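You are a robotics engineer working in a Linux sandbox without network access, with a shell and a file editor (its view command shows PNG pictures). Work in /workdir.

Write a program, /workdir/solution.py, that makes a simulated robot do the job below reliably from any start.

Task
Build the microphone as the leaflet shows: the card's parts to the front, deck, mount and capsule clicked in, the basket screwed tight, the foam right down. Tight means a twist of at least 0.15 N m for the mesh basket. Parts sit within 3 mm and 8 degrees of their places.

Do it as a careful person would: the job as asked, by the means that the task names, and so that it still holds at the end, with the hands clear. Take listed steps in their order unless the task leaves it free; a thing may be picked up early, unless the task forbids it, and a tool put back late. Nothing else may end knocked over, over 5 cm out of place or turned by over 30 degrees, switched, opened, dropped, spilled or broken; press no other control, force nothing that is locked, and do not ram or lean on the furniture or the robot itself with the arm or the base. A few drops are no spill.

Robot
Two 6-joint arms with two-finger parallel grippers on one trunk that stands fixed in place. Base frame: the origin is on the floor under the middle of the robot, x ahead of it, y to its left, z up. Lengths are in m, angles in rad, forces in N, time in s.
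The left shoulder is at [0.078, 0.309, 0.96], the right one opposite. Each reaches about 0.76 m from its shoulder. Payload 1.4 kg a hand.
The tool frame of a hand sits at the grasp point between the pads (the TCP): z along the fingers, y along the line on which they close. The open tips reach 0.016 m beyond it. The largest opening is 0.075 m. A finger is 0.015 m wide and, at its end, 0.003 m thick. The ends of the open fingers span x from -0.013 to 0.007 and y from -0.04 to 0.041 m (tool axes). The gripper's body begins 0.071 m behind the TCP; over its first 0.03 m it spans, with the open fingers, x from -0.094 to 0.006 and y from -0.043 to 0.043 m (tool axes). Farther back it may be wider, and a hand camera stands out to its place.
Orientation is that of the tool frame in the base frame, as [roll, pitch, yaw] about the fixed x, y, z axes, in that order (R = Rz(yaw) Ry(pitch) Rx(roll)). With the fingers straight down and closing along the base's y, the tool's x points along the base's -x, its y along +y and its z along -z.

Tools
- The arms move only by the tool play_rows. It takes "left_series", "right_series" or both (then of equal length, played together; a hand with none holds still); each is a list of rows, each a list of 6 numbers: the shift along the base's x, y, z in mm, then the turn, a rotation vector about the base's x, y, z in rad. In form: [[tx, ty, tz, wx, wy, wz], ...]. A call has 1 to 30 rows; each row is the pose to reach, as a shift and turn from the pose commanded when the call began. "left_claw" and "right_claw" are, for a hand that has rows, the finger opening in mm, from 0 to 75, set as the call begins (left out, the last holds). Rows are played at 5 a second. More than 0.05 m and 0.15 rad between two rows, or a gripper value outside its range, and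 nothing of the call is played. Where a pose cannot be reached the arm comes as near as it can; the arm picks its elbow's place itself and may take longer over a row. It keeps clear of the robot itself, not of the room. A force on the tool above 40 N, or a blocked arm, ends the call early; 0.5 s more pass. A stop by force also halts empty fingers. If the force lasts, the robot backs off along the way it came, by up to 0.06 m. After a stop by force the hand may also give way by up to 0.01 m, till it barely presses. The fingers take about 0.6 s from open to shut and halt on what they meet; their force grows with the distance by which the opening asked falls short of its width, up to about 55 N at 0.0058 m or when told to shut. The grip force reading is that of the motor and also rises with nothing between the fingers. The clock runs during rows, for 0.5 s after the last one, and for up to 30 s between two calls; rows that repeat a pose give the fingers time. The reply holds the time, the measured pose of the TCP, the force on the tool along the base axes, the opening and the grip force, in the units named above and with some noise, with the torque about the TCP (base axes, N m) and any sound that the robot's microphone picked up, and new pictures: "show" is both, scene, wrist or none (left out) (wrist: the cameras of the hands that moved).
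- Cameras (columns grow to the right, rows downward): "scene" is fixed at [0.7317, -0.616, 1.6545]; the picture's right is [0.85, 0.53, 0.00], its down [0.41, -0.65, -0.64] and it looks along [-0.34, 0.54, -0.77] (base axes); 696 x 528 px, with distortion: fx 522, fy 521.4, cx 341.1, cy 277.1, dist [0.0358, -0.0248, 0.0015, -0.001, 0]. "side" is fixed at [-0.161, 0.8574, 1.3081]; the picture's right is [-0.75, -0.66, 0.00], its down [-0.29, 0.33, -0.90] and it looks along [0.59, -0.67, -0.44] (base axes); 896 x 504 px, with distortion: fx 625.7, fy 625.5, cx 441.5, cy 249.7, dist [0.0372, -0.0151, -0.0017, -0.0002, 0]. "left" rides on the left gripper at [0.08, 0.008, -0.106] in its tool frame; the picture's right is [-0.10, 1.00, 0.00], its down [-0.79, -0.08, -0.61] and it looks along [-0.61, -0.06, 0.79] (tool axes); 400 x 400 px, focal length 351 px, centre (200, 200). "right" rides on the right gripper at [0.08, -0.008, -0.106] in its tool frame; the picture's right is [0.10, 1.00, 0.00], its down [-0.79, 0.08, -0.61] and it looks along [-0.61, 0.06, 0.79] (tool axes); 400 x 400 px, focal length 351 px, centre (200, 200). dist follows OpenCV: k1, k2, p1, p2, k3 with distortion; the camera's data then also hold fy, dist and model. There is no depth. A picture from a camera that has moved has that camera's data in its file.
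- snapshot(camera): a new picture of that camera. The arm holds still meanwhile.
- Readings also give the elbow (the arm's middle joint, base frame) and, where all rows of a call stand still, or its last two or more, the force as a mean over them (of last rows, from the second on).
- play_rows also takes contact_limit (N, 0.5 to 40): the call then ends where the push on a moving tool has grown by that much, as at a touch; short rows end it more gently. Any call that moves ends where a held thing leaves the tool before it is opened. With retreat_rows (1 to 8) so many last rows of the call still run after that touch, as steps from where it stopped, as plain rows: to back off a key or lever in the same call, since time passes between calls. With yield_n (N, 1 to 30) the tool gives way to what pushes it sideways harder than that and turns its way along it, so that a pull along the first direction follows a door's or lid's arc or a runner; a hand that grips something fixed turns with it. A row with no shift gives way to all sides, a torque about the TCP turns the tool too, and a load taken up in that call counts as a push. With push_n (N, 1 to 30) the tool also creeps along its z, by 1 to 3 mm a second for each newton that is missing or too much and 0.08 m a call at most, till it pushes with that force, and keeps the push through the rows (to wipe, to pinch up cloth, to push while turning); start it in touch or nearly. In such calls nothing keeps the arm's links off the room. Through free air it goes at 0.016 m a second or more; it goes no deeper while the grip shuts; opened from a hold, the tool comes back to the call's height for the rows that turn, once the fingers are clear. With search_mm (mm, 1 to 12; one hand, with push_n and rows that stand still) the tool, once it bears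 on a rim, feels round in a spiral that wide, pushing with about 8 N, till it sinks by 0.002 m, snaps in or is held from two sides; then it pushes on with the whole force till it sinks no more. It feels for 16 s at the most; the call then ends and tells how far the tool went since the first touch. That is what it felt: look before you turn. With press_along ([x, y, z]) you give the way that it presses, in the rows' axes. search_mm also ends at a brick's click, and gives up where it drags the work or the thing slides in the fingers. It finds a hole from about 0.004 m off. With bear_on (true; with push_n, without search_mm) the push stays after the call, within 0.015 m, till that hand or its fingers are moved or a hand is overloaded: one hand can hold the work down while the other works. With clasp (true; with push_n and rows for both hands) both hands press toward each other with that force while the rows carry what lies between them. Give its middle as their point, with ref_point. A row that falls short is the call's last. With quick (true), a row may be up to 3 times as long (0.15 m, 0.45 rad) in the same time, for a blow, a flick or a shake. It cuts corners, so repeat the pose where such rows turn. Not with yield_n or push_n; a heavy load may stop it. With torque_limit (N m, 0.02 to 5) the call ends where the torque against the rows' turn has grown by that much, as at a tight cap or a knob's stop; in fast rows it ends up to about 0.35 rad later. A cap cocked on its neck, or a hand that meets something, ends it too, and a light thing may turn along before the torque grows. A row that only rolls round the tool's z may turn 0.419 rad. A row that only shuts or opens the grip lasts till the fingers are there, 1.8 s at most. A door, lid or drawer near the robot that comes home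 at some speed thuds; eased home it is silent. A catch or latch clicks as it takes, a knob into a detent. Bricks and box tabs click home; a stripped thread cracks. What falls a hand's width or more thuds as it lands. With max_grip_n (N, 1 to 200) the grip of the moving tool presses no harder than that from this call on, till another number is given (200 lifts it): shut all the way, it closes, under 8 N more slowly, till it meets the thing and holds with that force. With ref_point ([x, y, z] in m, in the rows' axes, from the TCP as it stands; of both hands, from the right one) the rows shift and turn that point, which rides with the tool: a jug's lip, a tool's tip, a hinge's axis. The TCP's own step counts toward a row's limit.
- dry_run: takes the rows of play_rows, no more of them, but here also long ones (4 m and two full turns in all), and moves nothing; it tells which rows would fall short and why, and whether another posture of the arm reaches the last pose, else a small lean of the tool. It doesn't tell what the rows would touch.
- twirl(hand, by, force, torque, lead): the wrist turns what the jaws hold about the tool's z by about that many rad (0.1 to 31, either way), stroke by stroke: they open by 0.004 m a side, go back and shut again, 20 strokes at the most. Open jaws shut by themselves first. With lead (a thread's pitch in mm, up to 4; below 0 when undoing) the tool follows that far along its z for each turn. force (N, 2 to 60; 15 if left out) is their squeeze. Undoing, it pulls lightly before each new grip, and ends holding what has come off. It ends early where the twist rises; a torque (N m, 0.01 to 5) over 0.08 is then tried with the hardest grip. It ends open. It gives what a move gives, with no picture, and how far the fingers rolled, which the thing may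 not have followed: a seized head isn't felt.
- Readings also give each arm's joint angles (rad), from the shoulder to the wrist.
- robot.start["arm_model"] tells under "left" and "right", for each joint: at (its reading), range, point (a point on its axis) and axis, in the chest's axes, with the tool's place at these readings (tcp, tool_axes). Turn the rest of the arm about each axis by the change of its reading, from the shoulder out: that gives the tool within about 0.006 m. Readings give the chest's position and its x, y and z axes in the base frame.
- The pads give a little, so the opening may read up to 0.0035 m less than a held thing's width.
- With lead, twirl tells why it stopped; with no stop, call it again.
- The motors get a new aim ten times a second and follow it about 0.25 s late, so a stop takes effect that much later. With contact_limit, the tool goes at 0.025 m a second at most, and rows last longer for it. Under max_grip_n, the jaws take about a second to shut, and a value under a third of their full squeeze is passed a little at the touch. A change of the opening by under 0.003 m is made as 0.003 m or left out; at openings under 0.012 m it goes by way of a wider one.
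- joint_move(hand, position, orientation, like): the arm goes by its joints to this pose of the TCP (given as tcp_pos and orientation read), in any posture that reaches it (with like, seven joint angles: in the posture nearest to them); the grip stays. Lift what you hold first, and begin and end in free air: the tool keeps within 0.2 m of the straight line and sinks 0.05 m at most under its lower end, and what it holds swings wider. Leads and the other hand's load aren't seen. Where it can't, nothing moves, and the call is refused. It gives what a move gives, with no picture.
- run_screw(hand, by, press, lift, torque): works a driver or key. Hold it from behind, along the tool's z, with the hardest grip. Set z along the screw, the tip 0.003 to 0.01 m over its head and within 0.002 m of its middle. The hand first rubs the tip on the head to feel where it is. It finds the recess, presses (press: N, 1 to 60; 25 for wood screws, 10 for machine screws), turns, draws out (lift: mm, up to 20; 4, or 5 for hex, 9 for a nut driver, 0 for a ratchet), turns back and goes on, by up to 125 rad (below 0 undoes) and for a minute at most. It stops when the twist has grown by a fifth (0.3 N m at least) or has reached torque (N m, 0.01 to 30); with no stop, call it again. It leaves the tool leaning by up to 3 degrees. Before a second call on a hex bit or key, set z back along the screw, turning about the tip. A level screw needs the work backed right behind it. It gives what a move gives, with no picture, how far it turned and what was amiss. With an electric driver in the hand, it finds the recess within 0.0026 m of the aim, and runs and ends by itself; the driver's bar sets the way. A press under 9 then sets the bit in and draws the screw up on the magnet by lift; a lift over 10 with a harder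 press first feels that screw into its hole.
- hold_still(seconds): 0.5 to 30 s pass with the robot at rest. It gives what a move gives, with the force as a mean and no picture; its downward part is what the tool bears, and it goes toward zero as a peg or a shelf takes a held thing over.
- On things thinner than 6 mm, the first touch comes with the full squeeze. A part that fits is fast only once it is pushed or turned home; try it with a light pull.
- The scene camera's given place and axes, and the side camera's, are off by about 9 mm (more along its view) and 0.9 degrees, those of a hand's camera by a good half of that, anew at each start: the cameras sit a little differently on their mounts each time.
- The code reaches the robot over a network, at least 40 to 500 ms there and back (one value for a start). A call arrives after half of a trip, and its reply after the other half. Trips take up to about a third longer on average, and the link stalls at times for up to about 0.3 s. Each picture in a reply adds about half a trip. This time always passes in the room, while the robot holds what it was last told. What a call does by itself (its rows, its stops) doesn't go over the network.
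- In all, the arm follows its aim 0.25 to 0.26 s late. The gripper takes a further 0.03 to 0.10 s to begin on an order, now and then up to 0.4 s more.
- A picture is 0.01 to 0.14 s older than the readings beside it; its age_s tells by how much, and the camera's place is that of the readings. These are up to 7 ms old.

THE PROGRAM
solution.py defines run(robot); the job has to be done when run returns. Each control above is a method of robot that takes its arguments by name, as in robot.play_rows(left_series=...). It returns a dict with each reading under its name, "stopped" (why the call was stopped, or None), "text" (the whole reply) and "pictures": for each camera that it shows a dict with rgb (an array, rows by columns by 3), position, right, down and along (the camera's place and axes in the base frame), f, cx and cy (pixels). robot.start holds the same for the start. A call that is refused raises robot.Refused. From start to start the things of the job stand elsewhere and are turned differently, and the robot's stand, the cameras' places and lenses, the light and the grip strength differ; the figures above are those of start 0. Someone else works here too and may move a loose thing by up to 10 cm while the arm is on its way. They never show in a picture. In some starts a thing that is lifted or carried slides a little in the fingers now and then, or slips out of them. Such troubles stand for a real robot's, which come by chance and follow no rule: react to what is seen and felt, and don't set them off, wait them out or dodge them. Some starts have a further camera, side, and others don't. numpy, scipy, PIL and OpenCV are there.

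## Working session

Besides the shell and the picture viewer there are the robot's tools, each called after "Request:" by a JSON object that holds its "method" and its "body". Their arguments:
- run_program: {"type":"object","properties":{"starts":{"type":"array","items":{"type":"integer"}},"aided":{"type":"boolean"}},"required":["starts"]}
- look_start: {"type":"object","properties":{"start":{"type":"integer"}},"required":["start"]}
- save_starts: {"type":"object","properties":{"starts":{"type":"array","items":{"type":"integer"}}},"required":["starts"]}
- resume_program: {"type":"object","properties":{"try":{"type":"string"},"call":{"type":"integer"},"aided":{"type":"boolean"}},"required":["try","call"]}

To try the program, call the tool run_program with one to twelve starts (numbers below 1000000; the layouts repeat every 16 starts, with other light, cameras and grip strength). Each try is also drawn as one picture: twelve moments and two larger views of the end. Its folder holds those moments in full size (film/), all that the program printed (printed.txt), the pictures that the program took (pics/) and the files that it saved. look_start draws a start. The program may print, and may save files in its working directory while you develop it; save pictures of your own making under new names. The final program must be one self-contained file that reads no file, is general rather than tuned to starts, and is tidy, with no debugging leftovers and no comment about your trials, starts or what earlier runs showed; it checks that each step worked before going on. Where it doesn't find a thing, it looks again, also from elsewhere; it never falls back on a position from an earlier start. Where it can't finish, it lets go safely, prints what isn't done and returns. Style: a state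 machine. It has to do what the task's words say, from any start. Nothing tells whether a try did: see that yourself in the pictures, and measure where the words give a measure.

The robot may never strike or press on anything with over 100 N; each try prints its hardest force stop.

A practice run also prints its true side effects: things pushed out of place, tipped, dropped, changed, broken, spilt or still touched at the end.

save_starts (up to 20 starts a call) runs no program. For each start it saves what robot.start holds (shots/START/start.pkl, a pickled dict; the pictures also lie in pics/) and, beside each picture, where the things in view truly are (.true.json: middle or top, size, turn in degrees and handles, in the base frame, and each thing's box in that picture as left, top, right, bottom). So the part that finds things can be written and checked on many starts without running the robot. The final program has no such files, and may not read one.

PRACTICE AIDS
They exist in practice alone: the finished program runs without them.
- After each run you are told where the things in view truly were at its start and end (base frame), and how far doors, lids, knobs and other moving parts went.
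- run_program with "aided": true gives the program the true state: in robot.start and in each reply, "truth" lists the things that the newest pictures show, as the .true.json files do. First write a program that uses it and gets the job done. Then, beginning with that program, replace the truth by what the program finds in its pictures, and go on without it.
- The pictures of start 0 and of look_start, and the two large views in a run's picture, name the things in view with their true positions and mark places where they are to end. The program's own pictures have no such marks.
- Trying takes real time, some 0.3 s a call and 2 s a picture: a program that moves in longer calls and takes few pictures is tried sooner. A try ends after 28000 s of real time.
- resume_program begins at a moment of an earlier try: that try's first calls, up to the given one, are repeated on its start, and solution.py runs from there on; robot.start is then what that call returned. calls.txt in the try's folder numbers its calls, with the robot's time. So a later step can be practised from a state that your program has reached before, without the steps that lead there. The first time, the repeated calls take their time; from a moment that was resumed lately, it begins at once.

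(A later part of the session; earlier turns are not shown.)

```bash
cd /workdir; cat src/md_job.py src/mc_fitter.py
```

```text
# ----------------------------------------------------------------------------- the job

MOST_TROUBLES, MOST_MOVES, MOST_MISSES, MOST_PUSHES, MOST_DARING = 12, 16, 2, 4, 2
MOST_SITES, MOST_FOOT_MOVES = 3, 7
SEATED = 0.0022


class State(enum.Enum):
    SURVEY = "survey"
    LOCATE = "locate"
    CHOOSE = "choose"
    PLACE_FOOT = "place_foot"
    TAKE = "take"
    SLIDE = "slide"
    SET_DOWN = "set_down"
    INSERT = "insert"
    CHECK = "check"
    PUSH_HOME = "push_home"
    TIGHTEN = "tighten"
    NEXT_PART = "next_part"
    RECOVER = "recover"
    FINISH = "finish"
    GIVE_UP = "give_up"


class Job:
    """The state machine. Each state is a method that does one step, checks it and returns the next state."""

    def __init__(self, robot):
        self.robot, self.rig = robot, Rig(robot)
        self.bench = Bench(self.rig)
        self.hands = Hands(self.bench)
        self.scout, self.fitter = Scout(self.hands), Fitter(self.hands)
        self.screwer = Screwer(self.fitter, next(part for part in self.bench.parts if part.shape is BASKET))
        self.to_do = list(self.bench.parts)
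        self.site = self.move = self.aim = None
        self.sites, self.counts = 0, collections.Counter()

    @property
    def part(self):
        return self.to_do[0]

    def run(self, state=State.SURVEY):
        while state:
            try:
                state = getattr(self, state.value)()
            except (Trouble, self.robot.Refused) as trouble:
                print(f"{state.value}: {trouble}")
                state = self.after(state, trouble)
        print(self.outcome())

    def outcome(self):
        if self.to_do:
            return "Not done: " + ", ".join(part.name for part in self.to_do) + "."
        if self.bench.open_clips(self.bench.parts[-1]) > 0:
            return "Not done: all parts are on, but a clip has come open."
        return "The microphone is built."

    def after(self, state, trouble):
        """The state that deals with a trouble."""
        if isinstance(trouble, Lost):
            self.bench.lose(trouble.part)
        elif state in (State.TAKE, State.SLIDE, State.SET_DOWN, State.INSERT):
            self.bench.failures.append((self.move.arm.hand, self.aim))
            self.counts["misses"] += 1
            if state is State.TAKE and not self.move.arm.held:
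                self.bench.lose(self.part)
        self.counts["troubles"] += 1
        if state in (State.FINISH, State.GIVE_UP):
            return state if self.counts["troubles"] < MOST_TROUBLES + 3 else None
        return State.RECOVER if self.counts["troubles"] <= MOST_TROUBLES else State.GIVE_UP

    def survey(self):
        for arm in self.rig.arms.values():
            self.rig.synchronise(arm)
        self.bench.lost = self.scout.survey()
        return State.LOCATE

    def locate(self):
        for part in list(self.bench.lost):
            self.scout.locate(part)
            self.bench.lost.remove(part)
        return State.CHOOSE

    def choosers(self):
        """Ever more daring choosers of the part's next move."""
        return (Chooser(self.bench, self.part, daring) for daring in range(MOST_DARING + 1))

    def choose(self):
        part, bench = self.part, self.bench
        held = bench.holder(part)
        if part is bench.foot:
            return State.PLACE_FOOT
        if not held and part.is_guided():
            return State.CHECK
        bench.built = bench.beneath(part)
        if not held and part.shape is CARD and facing_for(part) * heading(self.site[:2, 0]) < 0 and self.sites < MOST_SITES:
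            self.to_do.insert(0, bench.foot)
            self.site, self.counts["moves"] = None, 0
            return State.PLACE_FOOT
        if not held and part.ends and abs(part.pose[2, 2]) < 0.7:
            self.scout.tell_ends(part)
        self.counts["moves"] += 1
        onward = self.counts["moves"] <= MOST_MOVES and not (held and self.counts["misses"] >= MOST_MISSES)
        for chooser in self.choosers():
            self.move = onward and chooser.next_move() or held and chooser.putting_down()
            if self.move:
                return State.TAKE
        if not held:
            bench.lose(part)
        raise Trouble(f"no hand has a way to move the {part.name}")

    def place_foot(self):
        foot, bench = self.part, self.bench
        held = bench.holder(foot)
        if self.site is None:
            self.site, self.sites = Chooser(bench, foot).building_site(), self.sites + 1
        self.counts["moves"] += 1
        onward = self.counts["moves"] <= MOST_FOOT_MOVES
        for chooser in self.choosers() if held else (Chooser(bench, foot), Chooser(bench, foot, sliding=True)):
            self.move = onward and chooser.toward(self.site) or held and chooser.putting_down()
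            if self.move:
                return State.TAKE
        if held:
            raise Trouble("there is no place to put the foot")
        return State.NEXT_PART

    def take(self):
        arm = self.move.arm
        self.aim = self.part.pose @ inverse(self.move.turn) @ self.move.hold
        if arm.held:
            arm.grip = arm.grip @ inverse(self.move.turn)
        else:
            self.hands.take(self.part, self.move)
            self.counts["misses"] = 0
            if self.move.sliding:
                return State.SLIDE
            self.hands.lift(arm)
        return State.INSERT if self.move.goal is None else State.SET_DOWN

    def slide(self):
        self.hands.slide(self.move.arm, self.move.goal)
        return State.CHOOSE

    def set_down(self):
        self.aim = self.move.goal @ self.move.hold
        self.hands.put(self.move.arm, self.move.goal)
        return State.CHOOSE

    def insert(self):
        self.aim = self.part.home() @ self.move.hold
        self.fitter.insert(self.move.arm, self.move.through)
        return State.CHECK

    def check(self):
        part = self.part
        self.fitter.measure(part, self.scout.face(part))
        if part not in self.bench.built:
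            self.bench.built.append(part)
        clipped = self.bench.open_clips(part) <= 0
        if part.shape is BASKET and not (self.counts["tight"] and clipped):
            return State.TIGHTEN if part.rise() < part.engaged + SEATED else State.PUSH_HOME
        return State.NEXT_PART if part.rise() < SEATED and (clipped or not part.click) else State.PUSH_HOME

    def push_home(self):
        part = self.part
        self.counts["pushes"] += 1
        if self.counts["pushes"] > MOST_PUSHES:
            return State.GIVE_UP
        move = Chooser(self.bench, part).straight_home(part.turns[:1]) if part.squeeze else None
        if move:
            self.hands.take(part, move)
            self.fitter.push_home(move.arm)
            self.hands.let_go(move.arm)
        else:
            self.fitter.tamp(part)
        return State.CHECK

    def tighten(self):
        self.screwer.tighten()
        self.counts["tight"] = 1
        return State.CHECK

    def next_part(self):
        self.to_do.pop(0)
        self.counts.clear()
        self.bench.failures.clear()
        return State.CHOOSE if self.to_do else State.FINISH

    def recover(self):
        for arm in self.rig.arms.values():
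            self.hands.come_clear(arm)
        return State.SURVEY if self.bench.foot.pose is None else State.LOCATE

    def finish(self):
        for arm in self.rig.arms.values():
            self.hands.park(arm)

    def give_up(self):
        for arm in self.rig.arms.values():
            self.hands.come_clear(arm)
            if arm.held:
                self.hands.lay_down(arm)
        return State.FINISH


def run(robot):
    Job(robot).run()


# ----------------------------------------------------------------------------- fitting parts

CLICK_FORCES = np.array([18, 21, 24, 28, 32])


class Fitter:
    """Puts parts into the microphone with one hand, while the other hand's camera watches."""

    def __init__(self, hands):
        self.hands, self.bench, self.rig = hands, hands.bench, hands.rig

    @staticmethod
    def height(arm):
        """How far the held part is above its home."""
        return (inverse(arm.held.home()) @ arm.pose() @ arm.grip)[2, 3]

    @staticmethod
    def tool_for(arm, rise):
        """The tool's pose that has the held part so far above its home."""
        return arm.held.home() @ frame(Z * rise) @ inverse(arm.grip)

    @staticmethod
    def pitched(arm, q, rise):
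        """Joint angles from which the held part is higher by the shoulder's pitch alone."""
        return q + np.multiply.outer(rise / jacobian(q, arm.grip[:3, 3])[2, 1], np.eye(6)[1])

    def look(self, arm, stages):
        """Measure the held part against the microphone with both cameras."""
        self.hands.check_grip(arm)
        arms, part, stack = [arm, self.rig.other(arm)], arm.held, self.bench.beneath(arm.held)
        grip = arm.grip
        seen = self.bench.examine(arms, [part, *stack], stages=stages)
        if np.average([seen[p].quality for p in stack], weights=[seen[p].points + 1 for p in stack]) < GOOD_MATCH:
            raise Lost(self.bench.foot)
        if seen[part].quality < 0.6:
            if not self.hands.find_in_hand(arm, arms):
                raise Trouble(f"the {part.name} does not show in the hand")
            self.bench.examine(arms, [part, *stack], stages=FROM_NEAR)
        slide = difference(arm.grip, grip)
        if norm(slide[:3]) > 0.008 or norm(slide[3:]) > 0.15:
            raise Trouble(f"the {part.name} has slid in the fingers")

    def hover(self, arm, low):
        """Bring the held part over the microphone, and the other hand to watch it go down so low."""
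        part = arm.held
        hover, lowest = self.tool_for(arm, part.mouths[0] + HOVER), self.tool_for(arm, low)
        self.hands.reach(arm, hover)
        mouth = transform(part.home(), Z * part.mouths[0])
        self.hands.watch(arm, mouth, [hover, lowest, backed_off(lowest, 0.04), shifted(lowest, -Z * 0.04)],
                         mouth - transform(hover, arm.camera_seat()[:3, 3]))
        self.look(arm, FROM_AFAR)

    def align(self, arm, mouth):
        """Bring the held part to where the shoulder's pitch alone takes it into a mouth at that height."""
        def above(rise):
            return arm.pose(self.pitched(arm, arm.joints_for(self.tool_for(arm, mouth)), rise))

        self.rig.glide(arm, above(0.005), 0.004)
        for _ in range(4):
            self.rig.settle(arm, above(0.004), arm.grip[:3, 3], 0.0004, upright=0.25)
            self.look(arm, FROM_WIDE if arm.held.shape is CARD else FROM_NEAR)
            miss = difference(above(self.height(arm) - mouth) @ arm.grip, arm.pose() @ arm.grip)
            if norm(miss[:2]) < 0.0007 and norm(miss[3:]) < 0.035:
                return
        if norm(miss[:2]) > 0.003 or norm(miss[3:]) > 0.1:
            raise Trouble(f"the {arm.held.name} does not come into line")

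    def sink(self, arm, rise):
        """Lower the held part to a height without moving it aside."""
        drop = rise - self.height(arm)
        steps = np.linspace(0, drop, 3 + int(abs(drop) / 0.002))[1:]
        self.rig.follow(arm, self.pitched(arm, arm.joints(), steps), free=False)

    def enter(self, arm, mouth):
        """Try to get the held part into a mouth at that height."""
        for _ in range(4):
            self.align(arm, mouth)
            self.sink(arm, mouth - 0.006)
            for force in (0, 3, 6):
                if force:
                    self.press(arm, force)
                if self.height(arm) < mouth - 0.0022 - 0.0001 * force:
                    return True
            self.rig.relax(arm)
            self.sink(arm, mouth + 0.004)
        return False

    def lower(self, arm, rise):
        """Slide the held part down its guides to a height, or until it stops."""
        while (left := self.height(arm) - rise) > 0.002:
            self.rig.glide(arm, self.tool_for(arm, rise + max(left - 0.012, 0)), 0.004, free=False)
            if self.height(arm) - rise > left - 0.001:
                return

    def square(self, arm):
        """Turn the held part in its guides till it faces like its home."""
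        pose = arm.pose() @ arm.grip
        yaw = heading((inverse(pose) @ arm.held.home())[:2, 0])
        if abs(yaw) > 0.045:
            self.rig.glide(arm, pose @ turned(Z, yaw) @ inverse(arm.grip), 0.002, free=False)

    def press(self, arm, force):
        """Push the held part straight down for a moment."""
        forces = force * np.array([0.3, 0.55, 0.75, 0.9, 1, 1, 1, 0.7, 0.35, 0])
        self.rig.follow(arm, [arm.joints()] * len(forces), pushing(forces, arm.pose()[:3, :3] @ arm.grip[:3, 3]))

    def click(self, arm, part, topmost):
        """Grip a part and push it ever harder, till all the clips up to the topmost part have caught."""
        for force in CLICK_FORCES[CLICK_FORCES >= part.click]:
            if self.bench.open_clips(topmost) > 0:
                self.rig.grip(arm, 0, max(part.squeeze, 2 * force))
                self.press(arm, force)

    def push_home(self, arm):
        """Push the held part to its seat."""
        part = arm.held
        if part.click:
            self.square(arm)
            self.lower(arm, 0.002)
            self.press(arm, 6)
            self.click(arm, part, part)
        else:
            self.lower(arm, part.engaged)
            self.press(arm, 3)

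    def insert(self, arm, through):
        """Bring the held part into its guides, and with through right down to its seat. Ends with it let go."""
        part = arm.held
        low = 0.0 if through else part.engaged
        self.hover(arm, low)
        if not self.enter(arm, part.mouths[0]):
            raise Trouble(f"the {part.name} does not go in")
        for mouth in part.mouths[1:]:
            self.lower(arm, mouth + 0.006)
            if mouth < part.engaged:
                self.align(arm, mouth)
                self.sink(arm, part.engaged)
            elif not self.enter(arm, mouth):
                self.sink(arm, mouth - 0.002)
        if through and part.click:
            self.push_home(arm)
        else:
            self.lower(arm, part.engaged)
            if part.click:
                self.press(arm, 3)
        if self.height(arm) > max(part.mouths[0] - 0.006, part.engaged + 0.008):
            raise Trouble(f"the {part.name} sticks at the mouth of its guides")
        self.hands.let_go(arm)

    def measure(self, part, arm):
        """See how far down its guides a part has gone."""
        parts = [part, *self.bench.beneath(part)]
        seen = self.bench.examine([arm], parts, {part: SEATING}, FROM_AFAR, part.way_home(), [part.home()])
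        if seen[part].quality < GOOD_MATCH or not part.is_guided():
            raise Lost(part)
        part.pose = part.likest(part.pose, part.home())

    def tamp(self, part):
        """Press a part down by its top, with the fingertips."""
        arm, tool = Chooser(self.bench, part).tamping()
        self.hands.get_ready(arm, TAMPING_OPENING)
        self.hands.reach(arm, shifted(tool, Z * 0.03))
        self.rig.glide(arm, shifted(tool, Z * 0.004))
        self.rig.settle(arm, shifted(tool, Z * 0.003), Z * FINGER_TIP, 0.001)
        force = 2
        while force < 11 and (drop := tool[2, 3] - arm.pose()[2, 3]) < part.rise() + 0.003:
            push = pushing(force, tool[:3, :3] @ [TIP_HALF, 0, FINGER_TIP])
            self.rig.follow(arm, [arm.joints_for(shifted(tool, -Z * (drop + 0.002)))], push)
            force += 2 * (tool[2, 3] - arm.pose()[2, 3] < drop + 0.002)
        self.rig.relax(arm)
        self.rig.glide(arm, shifted(tool, Z * 0.02))


# ----------------------------------------------------------------------------- screwing the basket down

FREE_TWIST, RISING_TWIST, TIGHT_TWIST, STOP_TWIST = 0.008, 0.01, 0.02, 0.035
FREE_TURN, TIGHT_TURN, LONGEST_TURN, MOST_STROKES = 17.8, 0.5, 32, 45


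class Manner(NamedTuple):
    """How the basket is turned: by steps of so many rad, up to so many in one grip, with what squeeze and push."""
    step: float
    steps: int
    squeeze: float
    push: float


BRISK, CAREFUL = Manner(2 * STROKE_STEP, 12, 14, 8), Manner(0.04, 22, 25, 10)


class Screwer:
    """Turns the basket stroke by stroke. The soft joints fall short of a turn by about 0.1 rad for each N m of twist."""

    def __init__(self, fitter, basket):
        self.fitter, self.hands, self.bench, self.rig = fitter, fitter.hands, fitter.bench, fitter.rig
        self.basket, self.width = basket, basket.holds.widths[0]
        self.turned, self.turned_hard, self.shortfalls = 0.0, 0.0, [FREE_TWIST] * 3

    def excess(self):
        """How much more the last step fell short than one on the free thread."""
        return self.shortfalls[-1] - min(np.median(self.shortfalls), 2 * FREE_TWIST)

    def manner(self):
        return CAREFUL if self.turned > FREE_TURN or self.excess() > RISING_TWIST else BRISK

    def twist(self, arm, start, first, last, push):
        """Turn the hand slowly clockwise round the basket's axis, between two angles from a pose."""
        def turn(angles):
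            return frame(axis) @ turned(Z, -angles) @ frame(-axis) @ start

        axis = self.basket.pose[:3, 3]
        rows = 3 + int(np.abs(arm.joints_for(turn(last)) - arm.joints())[:5].max() / 0.025)
        tools = turn(np.linspace(first, last, rows + 1)[1:])
        self.rig.follow(arm, arm.joints_for(tools), pushing(push, axis - tools[:, :3, 3]))

    def stroke(self, arm, length):
        """Grip the basket, turn it by up to so much and let go. Returns whether it has become tight.

        On the free thread the light grip goes on from wherever the basket has drawn it. The firm grip near the seat
        keeps to the pose in which it closed, lest it lever the deck out of its clip.
        A deck that jumps out turns along; it is turned back, and mostly catches again as the fingers open.
        """
        manner, clips, tight = self.manner(), self.rig.clips(), False
        self.rig.grip(arm, 0, manner.squeeze)
        if abs(arm.opening - self.width) > 0.005:
            raise Trouble("the fingers missed the basket")
        start, aim, behind = arm.pose(), 0.0, 0.0
        for _ in range(min(int(length / manner.step + 0.01), manner.steps)):
            before = arm.pose()
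            self.twist(arm, start, aim, aim + manner.step, manner.push)
            went = difference(before, arm.pose())[5]
            if self.rig.clips() < clips:
                self.twist(arm, arm.pose(), 0, manner.step / 2 - went - FREE_TWIST, manner.push)
                break
            self.turned, behind = self.turned + went, behind + manner.step - went
            self.shortfalls.append(behind)
            if manner is CAREFUL:
                self.turned_hard += went * (self.excess() >= TIGHT_TWIST)
                tight = self.excess() >= STOP_TWIST or self.turned_hard >= TIGHT_TURN
            start, aim = (start, aim + manner.step) if manner is CAREFUL else (arm.pose(), behind)
            if tight or manner is not self.manner():
                break
        self.rig.relax(arm)
        self.rig.grip(arm, self.width + STROKE_OPENING, rows=3)
        return tight

    def refasten(self, arm, tool):
        """Press the deck back into its clip by its ring, with the fingertips, so that the palm stays off the basket."""
        deck, tilt = self.basket.base, np.clip(lean(tool), 0.38, 0.48)
        low = shifted(hold_poses(heading(tool[:2, 2]), tilt, -0.004, 0.01 + TIP_HALF * np.sin(tilt)), deck.pose[:3, 3])
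        self.rig.glide(arm, low, 0.005)
        self.rig.settle(arm, low, Z * 0.01, 0.0007)
        arm.grip = inverse(arm.pose()) @ deck.pose
        self.fitter.click(arm, deck, self.basket)
        self.rig.relax(arm)
        self.rig.grip(arm, self.width + STROKE_OPENING, rows=3)
        self.rig.glide(arm, tool, 0.005)
        if self.bench.open_clips(self.basket) > 0:
            raise Trouble("the deck does not go back into its clip")

    def swing(self, arm, tools, goal):
        """Move the open hand along a stroke to the pose with that number."""
        path = arm.joints_for(tools)
        here = travel(arm.joints(), path).argmin()
        self.rig.follow(arm, path[np.linspace(here, goal, abs(here - goal) + 1).round().astype(int)])

    def tighten(self):
        """Screw the basket down until the twist shows it to be tight."""
        basket = self.basket
        arm, holds = Chooser(self.bench, basket).screwing_stroke()
        if arm is None:
            raise Trouble("no hand can turn the basket")
        middle, tight = len(holds) // 2, False
        self.hands.get_ready(arm, self.width + LOOKING_OPENING)
        self.hands.reach(arm, backed_off(shifted(holds[middle], basket.pose[:3, 3]), STANDOFF))
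        self.fitter.measure(basket, arm)
        tools = shifted(holds, basket.pose[:3, 3])
        self.rig.glide(arm, tools[middle])
        for _ in range(MOST_STROKES):
            if self.bench.open_clips(basket) > 0:
                self.swing(arm, tools, middle)
                self.refasten(arm, tools[middle])
            if tight or self.turned > LONGEST_TURN:
                break
            self.swing(arm, tools, 0)
            self.rig.settle(arm, tools[0], tolerance=0.0007, tries=3)
            tight = self.stroke(arm, (len(tools) - 1) * STROKE_STEP)
        self.swing(arm, tools, middle)
        self.hands.withdraw(arm, STANDOFF)
        if not tight:
            self.turned = 0.0
            raise Trouble("the basket does not get tight")
```

```bash
cd /workdir; cat src/ma_hands.py src/mb_scout.py
```

```text
# ----------------------------------------------------------------------------- handling

SOFT_GRIP = 0.0035
GOOD_MATCH, SURE_MATCH = 0.5, 0.8
PARKED = {hand: frame((0.24, 0.38 * np.sign(SHOULDER[hand][1]), 1.0), tool_axes(0, 0.1)) for hand in HANDS}


class Lost(Trouble):
    """A part is not where it was thought to be."""

    def __init__(self, part):
        super().__init__(f"the {part.name} is not where it was expected")
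        self.part = part


class Hands:
    """Moves the arms about, and picks parts up and puts them down."""

    def __init__(self, bench):
        self.bench, self.rig = bench, bench.rig

    def go(self, arm, q, clear_way=True):
        """Move by a free route; the other arm makes way if it has to."""
        route = self.bench.space(arm).route(arm.joints(), q)
        if route is None and clear_way:
            self.park(self.rig.other(arm))
            route = self.bench.space(arm).route(arm.joints(), q)
        if route is None:
            raise Trouble("there is no free route")
        self.rig.follow(arm, sampled(route, 0.03 if arm.held else 0.04))
        self.check_grip(arm)

    def reach(self, arm, pose):
        self.go(arm, arm.joints_for(pose))

    def park(self, arm):
        q = arm.solve(PARKED[arm.hand])[0]
        if travel(arm.joints(), q) > 0.03:
            self.go(arm, q, clear_way=False)
        if not arm.held and arm.opening < WIDE_OPEN - 0.005:
            self.rig.grip(arm, WIDE_OPEN)

    def get_ready(self, arm, opening=WIDE_OPEN):
        """Give an empty hand the bench to itself, and set its fingers where there is room to."""
        self.park(self.rig.other(arm))
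        if Space(arm, self.bench.blocks(), opening=min(opening, WIDE_OPEN)).clearance(arm.joints()[None])[0] < 0.003:
            self.park(arm)
        if abs(arm.opening - opening) > 0.003:
            self.rig.grip(arm, opening)

    def withdraw(self, arm, distance=0.04):
        """Draw the open fingers away from what lies between them."""
        pose = arm.pose()
        ways = unit([Z - pose[:3, 2], Z - 3 * pose[:3, 2], -pose[:3, 2], Z, Z - X, 0.3 * Z - X])
        for goal in shifted(pose, np.vstack([ways, ways / 2]) * distance):
            if arm.solve(goal)[1] > -0.01:
                self.rig.glide(arm, goal, 0.007)
                return

    def watch(self, arm, point, poses, across):
        """Bring the other hand's camera to see a point from aside and across a direction, clear of this arm at these poses."""
        watcher = self.rig.other(arm)
        q, sight = camera_poses(watcher, point, (0.17, 0.42), (200, 150), 10000)
        eyes = (watcher.pose(q) @ watcher.camera_seat())[:, :3, 3]
        bodies = [self.bench.body(arm, arm.solve(pose)[0]) for pose in poses]
        other = tuple(np.concatenate(part) for part in zip(*bodies))
        far = norm(eyes - point)
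        cost = (8 * far + 30 * np.maximum(far - 0.3, 0) + 2.5 * (unit(sight[:, :2]) @ unit(across[:2])) ** 2
                + 4 * (sight[:, 2] + 0.42) ** 2 + 0.5 * travel(watcher.joints(), q))
        space = Space(watcher, self.bench.blocks(), other)
        for rows in np.array_split(np.argsort(cost), 1 + len(q) // 200):
            gaps = space.clearance(q[rows])
            if np.any(gaps > 0.028):
                self.go(watcher, q[rows[np.where(gaps > 0.028, cost[rows] - 15 * gaps, np.inf).argmin()]], clear_way=False)
                return watcher
        raise Trouble("the other hand finds no place to look from")

    @staticmethod
    def is_gripping(arm):
        return arm.opening > 0.4 * min(arm.width, 0.012)

    def check_grip(self, arm):
        """Make sure that the fingers have not closed on nothing."""
        if arm.held and not self.is_gripping(arm):
            raise Trouble(f"the {arm.held.name} slipped out")

    def opening_for(self, arm, part, tool, width):
        """The widest opening for the fingers that the things round a part allow."""
        q = arm.solve(backed_off(tool, np.array([[0], [0.015]])))[0]
        spares = np.array([LOOKING_OPENING, 0.014, 0.01, SPARE_OPENING])
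        gaps = np.array([Space(arm, self.bench.blocks([part]), opening=min(width + spare, WIDE_OPEN)).clearance(q).min()
                         for spare in spares])
        return width + spares[np.argmax(gaps >= np.minimum(0.3 * spares, gaps[-1] - 0.0003))]

    def sight(self, arm, part, stages=FROM_AFAR):
        """Measure the pose of a part that lies before the hand, also after it has shifted or rolled a little."""
        bench, expected = self.bench, part.pose
        if part.is_guided():
            seen = bench.examine([arm], [part, *bench.beneath(part)], {part: SEATING}, stages)
        else:
            rivals = [swivelled(part.shape, expected)] * bool(part.twins)
            seen = bench.examine([arm], [part], {part: AT_REST}, stages, rivals=rivals)
            if seen[part].quality < SURE_MATCH and part is not bench.foot:
                x, y, yaw = grid(np.linspace(-0.024, 0.024, 13), np.linspace(-0.024, 0.024, 13), np.linspace(-0.3, 0.3, 5))
                trials = nudged(expected @ frame(part.shape.centre), np.c_[x, y, 0 * x, 0 * x, 0 * x, yaw]) @ frame(-part.shape.centre)
                seen = bench.examine([arm], [part], {part: AT_REST}, stages, trials)
        if seen[part].quality < GOOD_MATCH:
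            raise Lost(part)

    def approach(self, arm, part, tool):
        """Bring the open fingers round a part, getting into line before they come near it. Returns whether they are there."""
        stops, step = np.array([0.036, 0.026, 0.016, 0]), 0.01
        narrow = Space(arm, [], opening=max(arm.opening - 0.016, 0))
        near = narrow.gap(arm.solve(backed_off(tool, stops[1:3, None]))[0], [block.moved(part.pose) for block in part.hull]) < 0
        for stop in stops[np.argmax([*near, True]):]:
            self.rig.glide(arm, backed_off(tool, stop + 0.001 + 0.001 * bool(stop)), step)
            if self.rig.settle(arm, backed_off(tool, stop), Z * 0.01, 0.001 if stop else 0.0008) > (0.006 if stop else 0.004):
                return False
            step = 0.004
        return True

    def take(self, part, move):
        """Grip a part with the hold chosen for a move."""
        arm = move.arm
        self.get_ready(arm, move.width + LOOKING_OPENING)
        part.pose = part.pose @ inverse(move.turn)
        self.reach(arm, backed_off(part.pose @ move.hold, STANDOFF))
        middle, across = part.middle(), part.pose[:3, 0]
        self.sight(arm, part)
        if norm(part.middle() - middle) > 0.012 or part.pose[:3, 0] @ across < 0:
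            raise Lost(part)
        tool = part.pose @ move.hold
        opening = self.opening_for(arm, part, tool, move.width)
        self.rig.grip(arm, opening)
        there = self.approach(arm, part, tool)
        grip = inverse(arm.pose()) @ part.pose
        if there:
            self.rig.grip(arm, 0 if part.squeeze else move.width - SOFT_GRIP, part.squeeze or 200)
        if not there or part.squeeze and abs(arm.opening - move.width + 0.0009) > min(0.004, 0.4 * move.width):
            self.rig.grip(arm, opening)
            self.withdraw(arm)
            raise Lost(part) if there else Trouble(f"the fingers do not get round the {part.name}")
        arm.held, arm.width = part, arm.opening
        arm.grip = shifted(grip, -Y * transform(grip, move.hold[:3, 3])[1])

    def lift(self, arm, height=LIFT):
        arm.burden = 1.1 * arm.held.weight
        self.rig.glide(arm, shifted(arm.pose(), Z * height), 0.006, free=False)
        arm.burden = arm.held.weight
        self.check_grip(arm)

    def find_in_hand(self, arm, arms=None):
        """Measure how the part sits in the hand, also after it has slid. Returns whether it shows there."""
        part, arms, grip = arm.held, arms or [arm], arm.grip
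        if self.bench.examine(arms, [part])[part].quality > 0.65:
            return True
        x, z, turn = grid(np.linspace(-0.016, 0.016, 9), np.linspace(-0.016, 0.016, 9), np.linspace(-0.6, 0.6, 9))
        slides = frame(Z * 0.01) @ frame(np.c_[x, 0 * x, z], about(Y, turn)) @ frame(-Z * 0.01)
        shows = self.bench.examine(arms, [part], trials=arm.pose() @ slides @ grip)[part].quality > 0.4
        arm.grip = arm.grip if shows else grip
        return shows

    def let_go(self, arm, play=RELEASE_OPENING):
        part = arm.held
        self.rig.relax(arm)
        part.pose = arm.pose() @ arm.grip
        self.rig.grip(arm, arm.opening + play + 0.001)
        arm.held = None
        self.withdraw(arm)

    def put(self, arm, pose):
        """Set the held part down."""
        part = arm.held
        self.reach(arm, shifted(pose @ inverse(arm.grip), Z * 0.025))
        if part is not self.bench.foot:
            self.find_in_hand(arm)
        tool = pose @ inverse(arm.grip)
        self.rig.glide(arm, shifted(tool, Z * 0.008), 0.005)
        self.rig.settle(arm, shifted(tool, Z * 0.006), arm.grip[:3, 3], 0.002, 3)
        self.rig.glide(arm, shifted(tool, -Z * 0.003), 0.002, free=False)
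        self.leave(arm, pose)

    def slide(self, arm, pose):
        """Slide the gripped part over the mat. The arm bears its weight meanwhile, but not at the end of the call."""
        start, t = arm.pose(), np.linspace(-0.3, 1.4, 15)
        tools = nudged(start, difference(pose @ inverse(arm.grip), start) * np.clip(t, 0, 1)[:, None])
        borne = np.interp(t, [-0.45, 0, 1, 1.4], [0, 1, 1, 0]) * arm.held.weight
        try:
            self.rig.follow(arm, arm.joints_for(tools), pushing(-borne, tools[:, :3, :3] @ arm.grip[:3, 3]))
        finally:
            self.leave(arm, pose)

    def leave(self, arm, pose):
        """Let go of a part that has been brought to a pose on the mat, and see where it has come to rest."""
        part = arm.held
        self.let_go(arm)
        part.pose = nudged(pose, difference(part.pose, pose) * [1, 1, 0, 0, 0, 1])
        self.sight(arm, part, FROM_WIDE[1:])

    def lay_down(self, arm):
        """Get rid of the held part at a near place on the mat."""
        move = Chooser(self.bench, arm.held).putting_down()
        if move is None:
            raise Trouble(f"there is no place to put the {arm.held.name}")
        self.put(arm, move.goal)

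    def come_clear(self, arm):
        """After a trouble: see what the hand still holds, and raise it from whatever it is near."""
        if not arm.burden:
            self.rig.relax(arm)
        part, shows = arm.held, True
        if part:
            shows = self.is_gripping(arm) and (part is self.bench.foot or self.find_in_hand(arm))
            part.pose = arm.pose() @ arm.grip
            if not self.is_gripping(arm) or not (shows or part.squeeze):
                arm.held, arm.burden = None, 0.0
                self.bench.lose(part)
        if arm.held and part.is_guided():
            if part.rise() < part.engaged + 0.002:
                self.let_go(arm)
            else:
                self.lift(arm, part.mouths[0] + HOVER - part.rise())
        space = self.bench.space(arm, self.bench.lost)
        exits = [q for q in space.exits(arm.joints()) if space.is_free(arm.joints(), q, 0.01)]
        if exits and arm.pose()[2, 3] < MAT + 0.13:
            self.rig.follow(arm, sampled([arm.joints(), max(exits, key=lambda q: arm.pose(q)[2, 3])], 0.015))
        if arm.held and not shows:
            self.lay_down(arm)


# ----------------------------------------------------------------------------- looking round

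WORKPLACE = np.array([0.45, -0.06, MAT])
SEARCHED = np.array([[-0.16, -0.42, 0], [0.13, 0.42, 0]])
SEARCH_ORDER = ("foam", "tube", "foot", "card", "basket", "deck", "capsule", "mount")


def in_open_view(cameras, points):
    """Which points each camera pose shows beside and between its fingers, and how far off they are."""
    local = transform(inverse(cameras), points)
    u, v = np.moveaxis(local[..., :2] / np.maximum(local[..., 2:], 1e-3) * 351 + 200, -1, 0)
    inside = (local[..., 2] > 0) & (np.abs(u - 200) < 180) & (v > 20)
    return inside & ((v < 150) | ((np.abs(u - 200) < 70) & (v < 290))), norm(local)


def patch(low, high, step=0.03):
    """Points at the height of the parts, between two corners on the ground."""
    x, y = grid(*(np.linspace(a, b, 2 + int((b - a) / step)) for a, b in zip(low[:2], high[:2])))
    return np.c_[x, y, 0 * x + MAT + 0.02]


class Scout:
    """Searches the bench with the hands' cameras."""

    def __init__(self, hands):
        self.hands, self.bench, self.rig = hands, hands.bench, hands.rig

    def view_from(self, arm, q):
        self.hands.go(arm, q)
        return self.bench.views(arm)[0]

    def free_arms(self):
        """The arms that hold nothing, one after the other, each with wide fingers and the bench to itself."""
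        for arm in self.rig.arms.values():
            if not arm.held:
                self.hands.get_ready(arm)
                yield arm

    def overview(self):
        """One view from high up for each hand."""
        views = []
        for arm in self.free_arms():
            side = np.sign(SHOULDER[arm.hand][1])
            q, sight = camera_poses(arm, WORKPLACE - Y * side * 0.06, (0.42, 0.5), (200, 110), 6000)
            roll = np.abs((arm.pose(q) @ arm.camera_seat())[:, 2, 0])
            cost = roll - 3 * sight @ unit([0.3, -side, -1.1]) + 10 * (self.bench.space(arm).clearance(q) < 0.03)
            views += self.view_from(arm, q[cost.argmin()])
        return views

    def cover(self, points, count, distances=(0.27, 0.42)):
        """So many views for each free hand, which between them show these points."""
        views, seen = [], np.zeros(len(points))
        for arm in self.free_arms():
            own = np.where((points[:, 1] - points[:, 1].mean()) * np.sign(SHOULDER[arm.hand][1]) > -0.05, 1, 0.3)
            targets = points[RANDOM.choice(len(points), 24, p=own / own.sum())]
            q = np.vstack([camera_poses(arm, target, distances, (200, 95), 300)[0] for target in targets])
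            q = q[self.bench.space(arm).clearance(q) > 0.03]
            cameras = arm.pose(q) @ arm.camera_seat()
            shown, far = in_open_view(cameras, points)
            steep = cameras[:, 2, 3:] - points[:, 2] > 0.55 * far
            worth = shown * steep * np.minimum(1, np.mean(distances) / far) ** 4 * own
            for _ in range(count if len(q) else 0):
                best = (24 * worth @ 0.3 ** seen / len(points) - travel(arm.joints(), q)).argmax()
                views += self.view_from(arm, q[best])
                seen += worth[best]
                worth[travel(q[best], q) < 0.08] *= 0.3
        return views

    def nests(self, part):
        """The places off the ground where a part can be."""
        nests = [self.bench.board @ nest for nest in part.nests]
        return np.array(nests + list(part.way_home() if part.base in self.bench.built and part in self.bench.lost else ()))

    def survey(self):
        """Calibrate the arms, and find the furniture and the parts. Returns the parts that remain doubtful."""
        bench = self.bench
        views = self.overview()
        views += self.cover(transform(find_board(views), patch((-0.13, -0.39), (0.13, 0.39)) - Z * MAT), 5)
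        fit, agreement = bench.calibrate(views)
        if agreement <= GOOD_CALIBRATION:
            for arm in self.rig.arms.values():
                arm.errors = Unknown(ARM_ERROR_SPREAD, ARM_ERROR_MEAN)
            raise Trouble("the mat does not show clearly")
        fit.learn(*(arm.errors for arm in self.rig.arms.values()))
        finder = bench.finder(views, bench.parts)
        leaflet = finder.find_leaflet(bench.board)
        if leaflet.agreement > 0.6:
            bench.leaflet = leaflet.pose
            finder.accept(LEAFLET, leaflet.pose)
        corners, doubtful = transform(bench.board, SEARCHED)[:, :2], []
        for part in sorted(bench.parts, key=lambda part: SEARCH_ORDER.index(part.name)):
            sighting = finder.find(part, *corners, self.nests(part))
            part.pose = sighting.pose
            if sighting.is_sure():
                finder.accept(part.shape, part.pose)
            else:
                doubtful.append(part)
        tall = UNSEEN_ROOM[2:] if bench.leaflet is None else [block.moved(bench.leaflet) for block in LEAFLET_HULL]
        bench.furniture = [TABLE_TOP, *(block.moved(bench.board) for block in BOARD_HULL), *finder.devices(bench.board), *tall]
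        return doubtful

    def locate(self, part):
        """Search for a part round its last known place, then all over the bench, then round the best guess."""
        bench, place = self.bench, part.middle()
        wanted, sought = (bench.built, bench.microphone()) if part is bench.foot else ([part], part)
        whole = transform(bench.board, SEARCHED * 1.1)
        for reach, count in ((0.14, 2), (None, 4), (0.05, 2)):
            low, high = whole if reach is None else np.minimum([place - reach, place + reach], [whole[1, 0], 1, 1])
            views = bench.steady(self.cover(patch(low, high), count, (0.27, 0.42) if reach is None else (0.2, 0.36)))
            sighting = bench.finder(views, wanted).find(sought, low[:2], high[:2], self.nests(part))
            place = transform(sighting.pose, sought.shape.centre)
            if sighting.is_sure():
                bench.place(part, sighting.pose)
                return
        raise Trouble(f"the {part.name} is nowhere to be seen")

    def face(self, part):
        """Bring the nearer hand's camera to see a part of the microphone from its front or back. Returns that arm."""
        arm = min(self.rig.arms.values(), key=lambda arm: norm(SHOULDER[arm.hand] - part.middle()))
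        self.hands.get_ready(arm)
        other = self.rig.other(arm)
        return self.hands.watch(other, transform(part.home(), part.shape.centre), [other.pose()], self.bench.foot.pose[:3, 0])

    def tell_ends(self, part):
        """Look closely at the ends of a lying part, to see which is which."""
        blocks, evidence = self.bench.blocks([part]), 0.0
        for end in (part.pose @ part.ends.flip, part.pose):
            target, options = transform(end, part.ends.patches.mean((0, 1))), []
            normal = max(part.ends.normals @ end[:3, :3].T, key=lambda normal: normal[2])
            for arm in self.rig.arms.values():
                q, sight = camera_poses(arm, target, (0.14, 0.3), (200, 130), 4000)
                eyes = (arm.pose(q) @ arm.camera_seat())[:, :3, 3]
                lines = target + (eyes - target) * np.linspace(0.03, 0.6, 30)[:, None, None]
                open_ = np.min([block.distance(lines).min(0) for block in blocks], 0) > 0.001
                worth = -(sight @ normal) / norm(eyes - target) ** 2 * open_ * (Space(arm, blocks).clearance(q) > 0.025)
                options += [(worth.max(), arm, q[worth.argmax()])] if len(q) else []
            worth, arm, q = max(options, key=lambda option: option[0])
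            if worth > 7:
                self.hands.get_ready(arm)
                finder = self.bench.finder(self.bench.steady(self.view_from(arm, q)), [part])
                sighting = finder.refine(part.shape, part.pose, AT_REST, FROM_AFAR)
                if sighting.agreement < GOOD_MATCH:
                    raise Lost(part)
                evidence += part.ends.evidence(finder.views, finder.things, sighting.pose)
                if evidence > 0.6:
                    break
        if evidence < 0:
            part.pose = part.pose @ part.ends.flip
```

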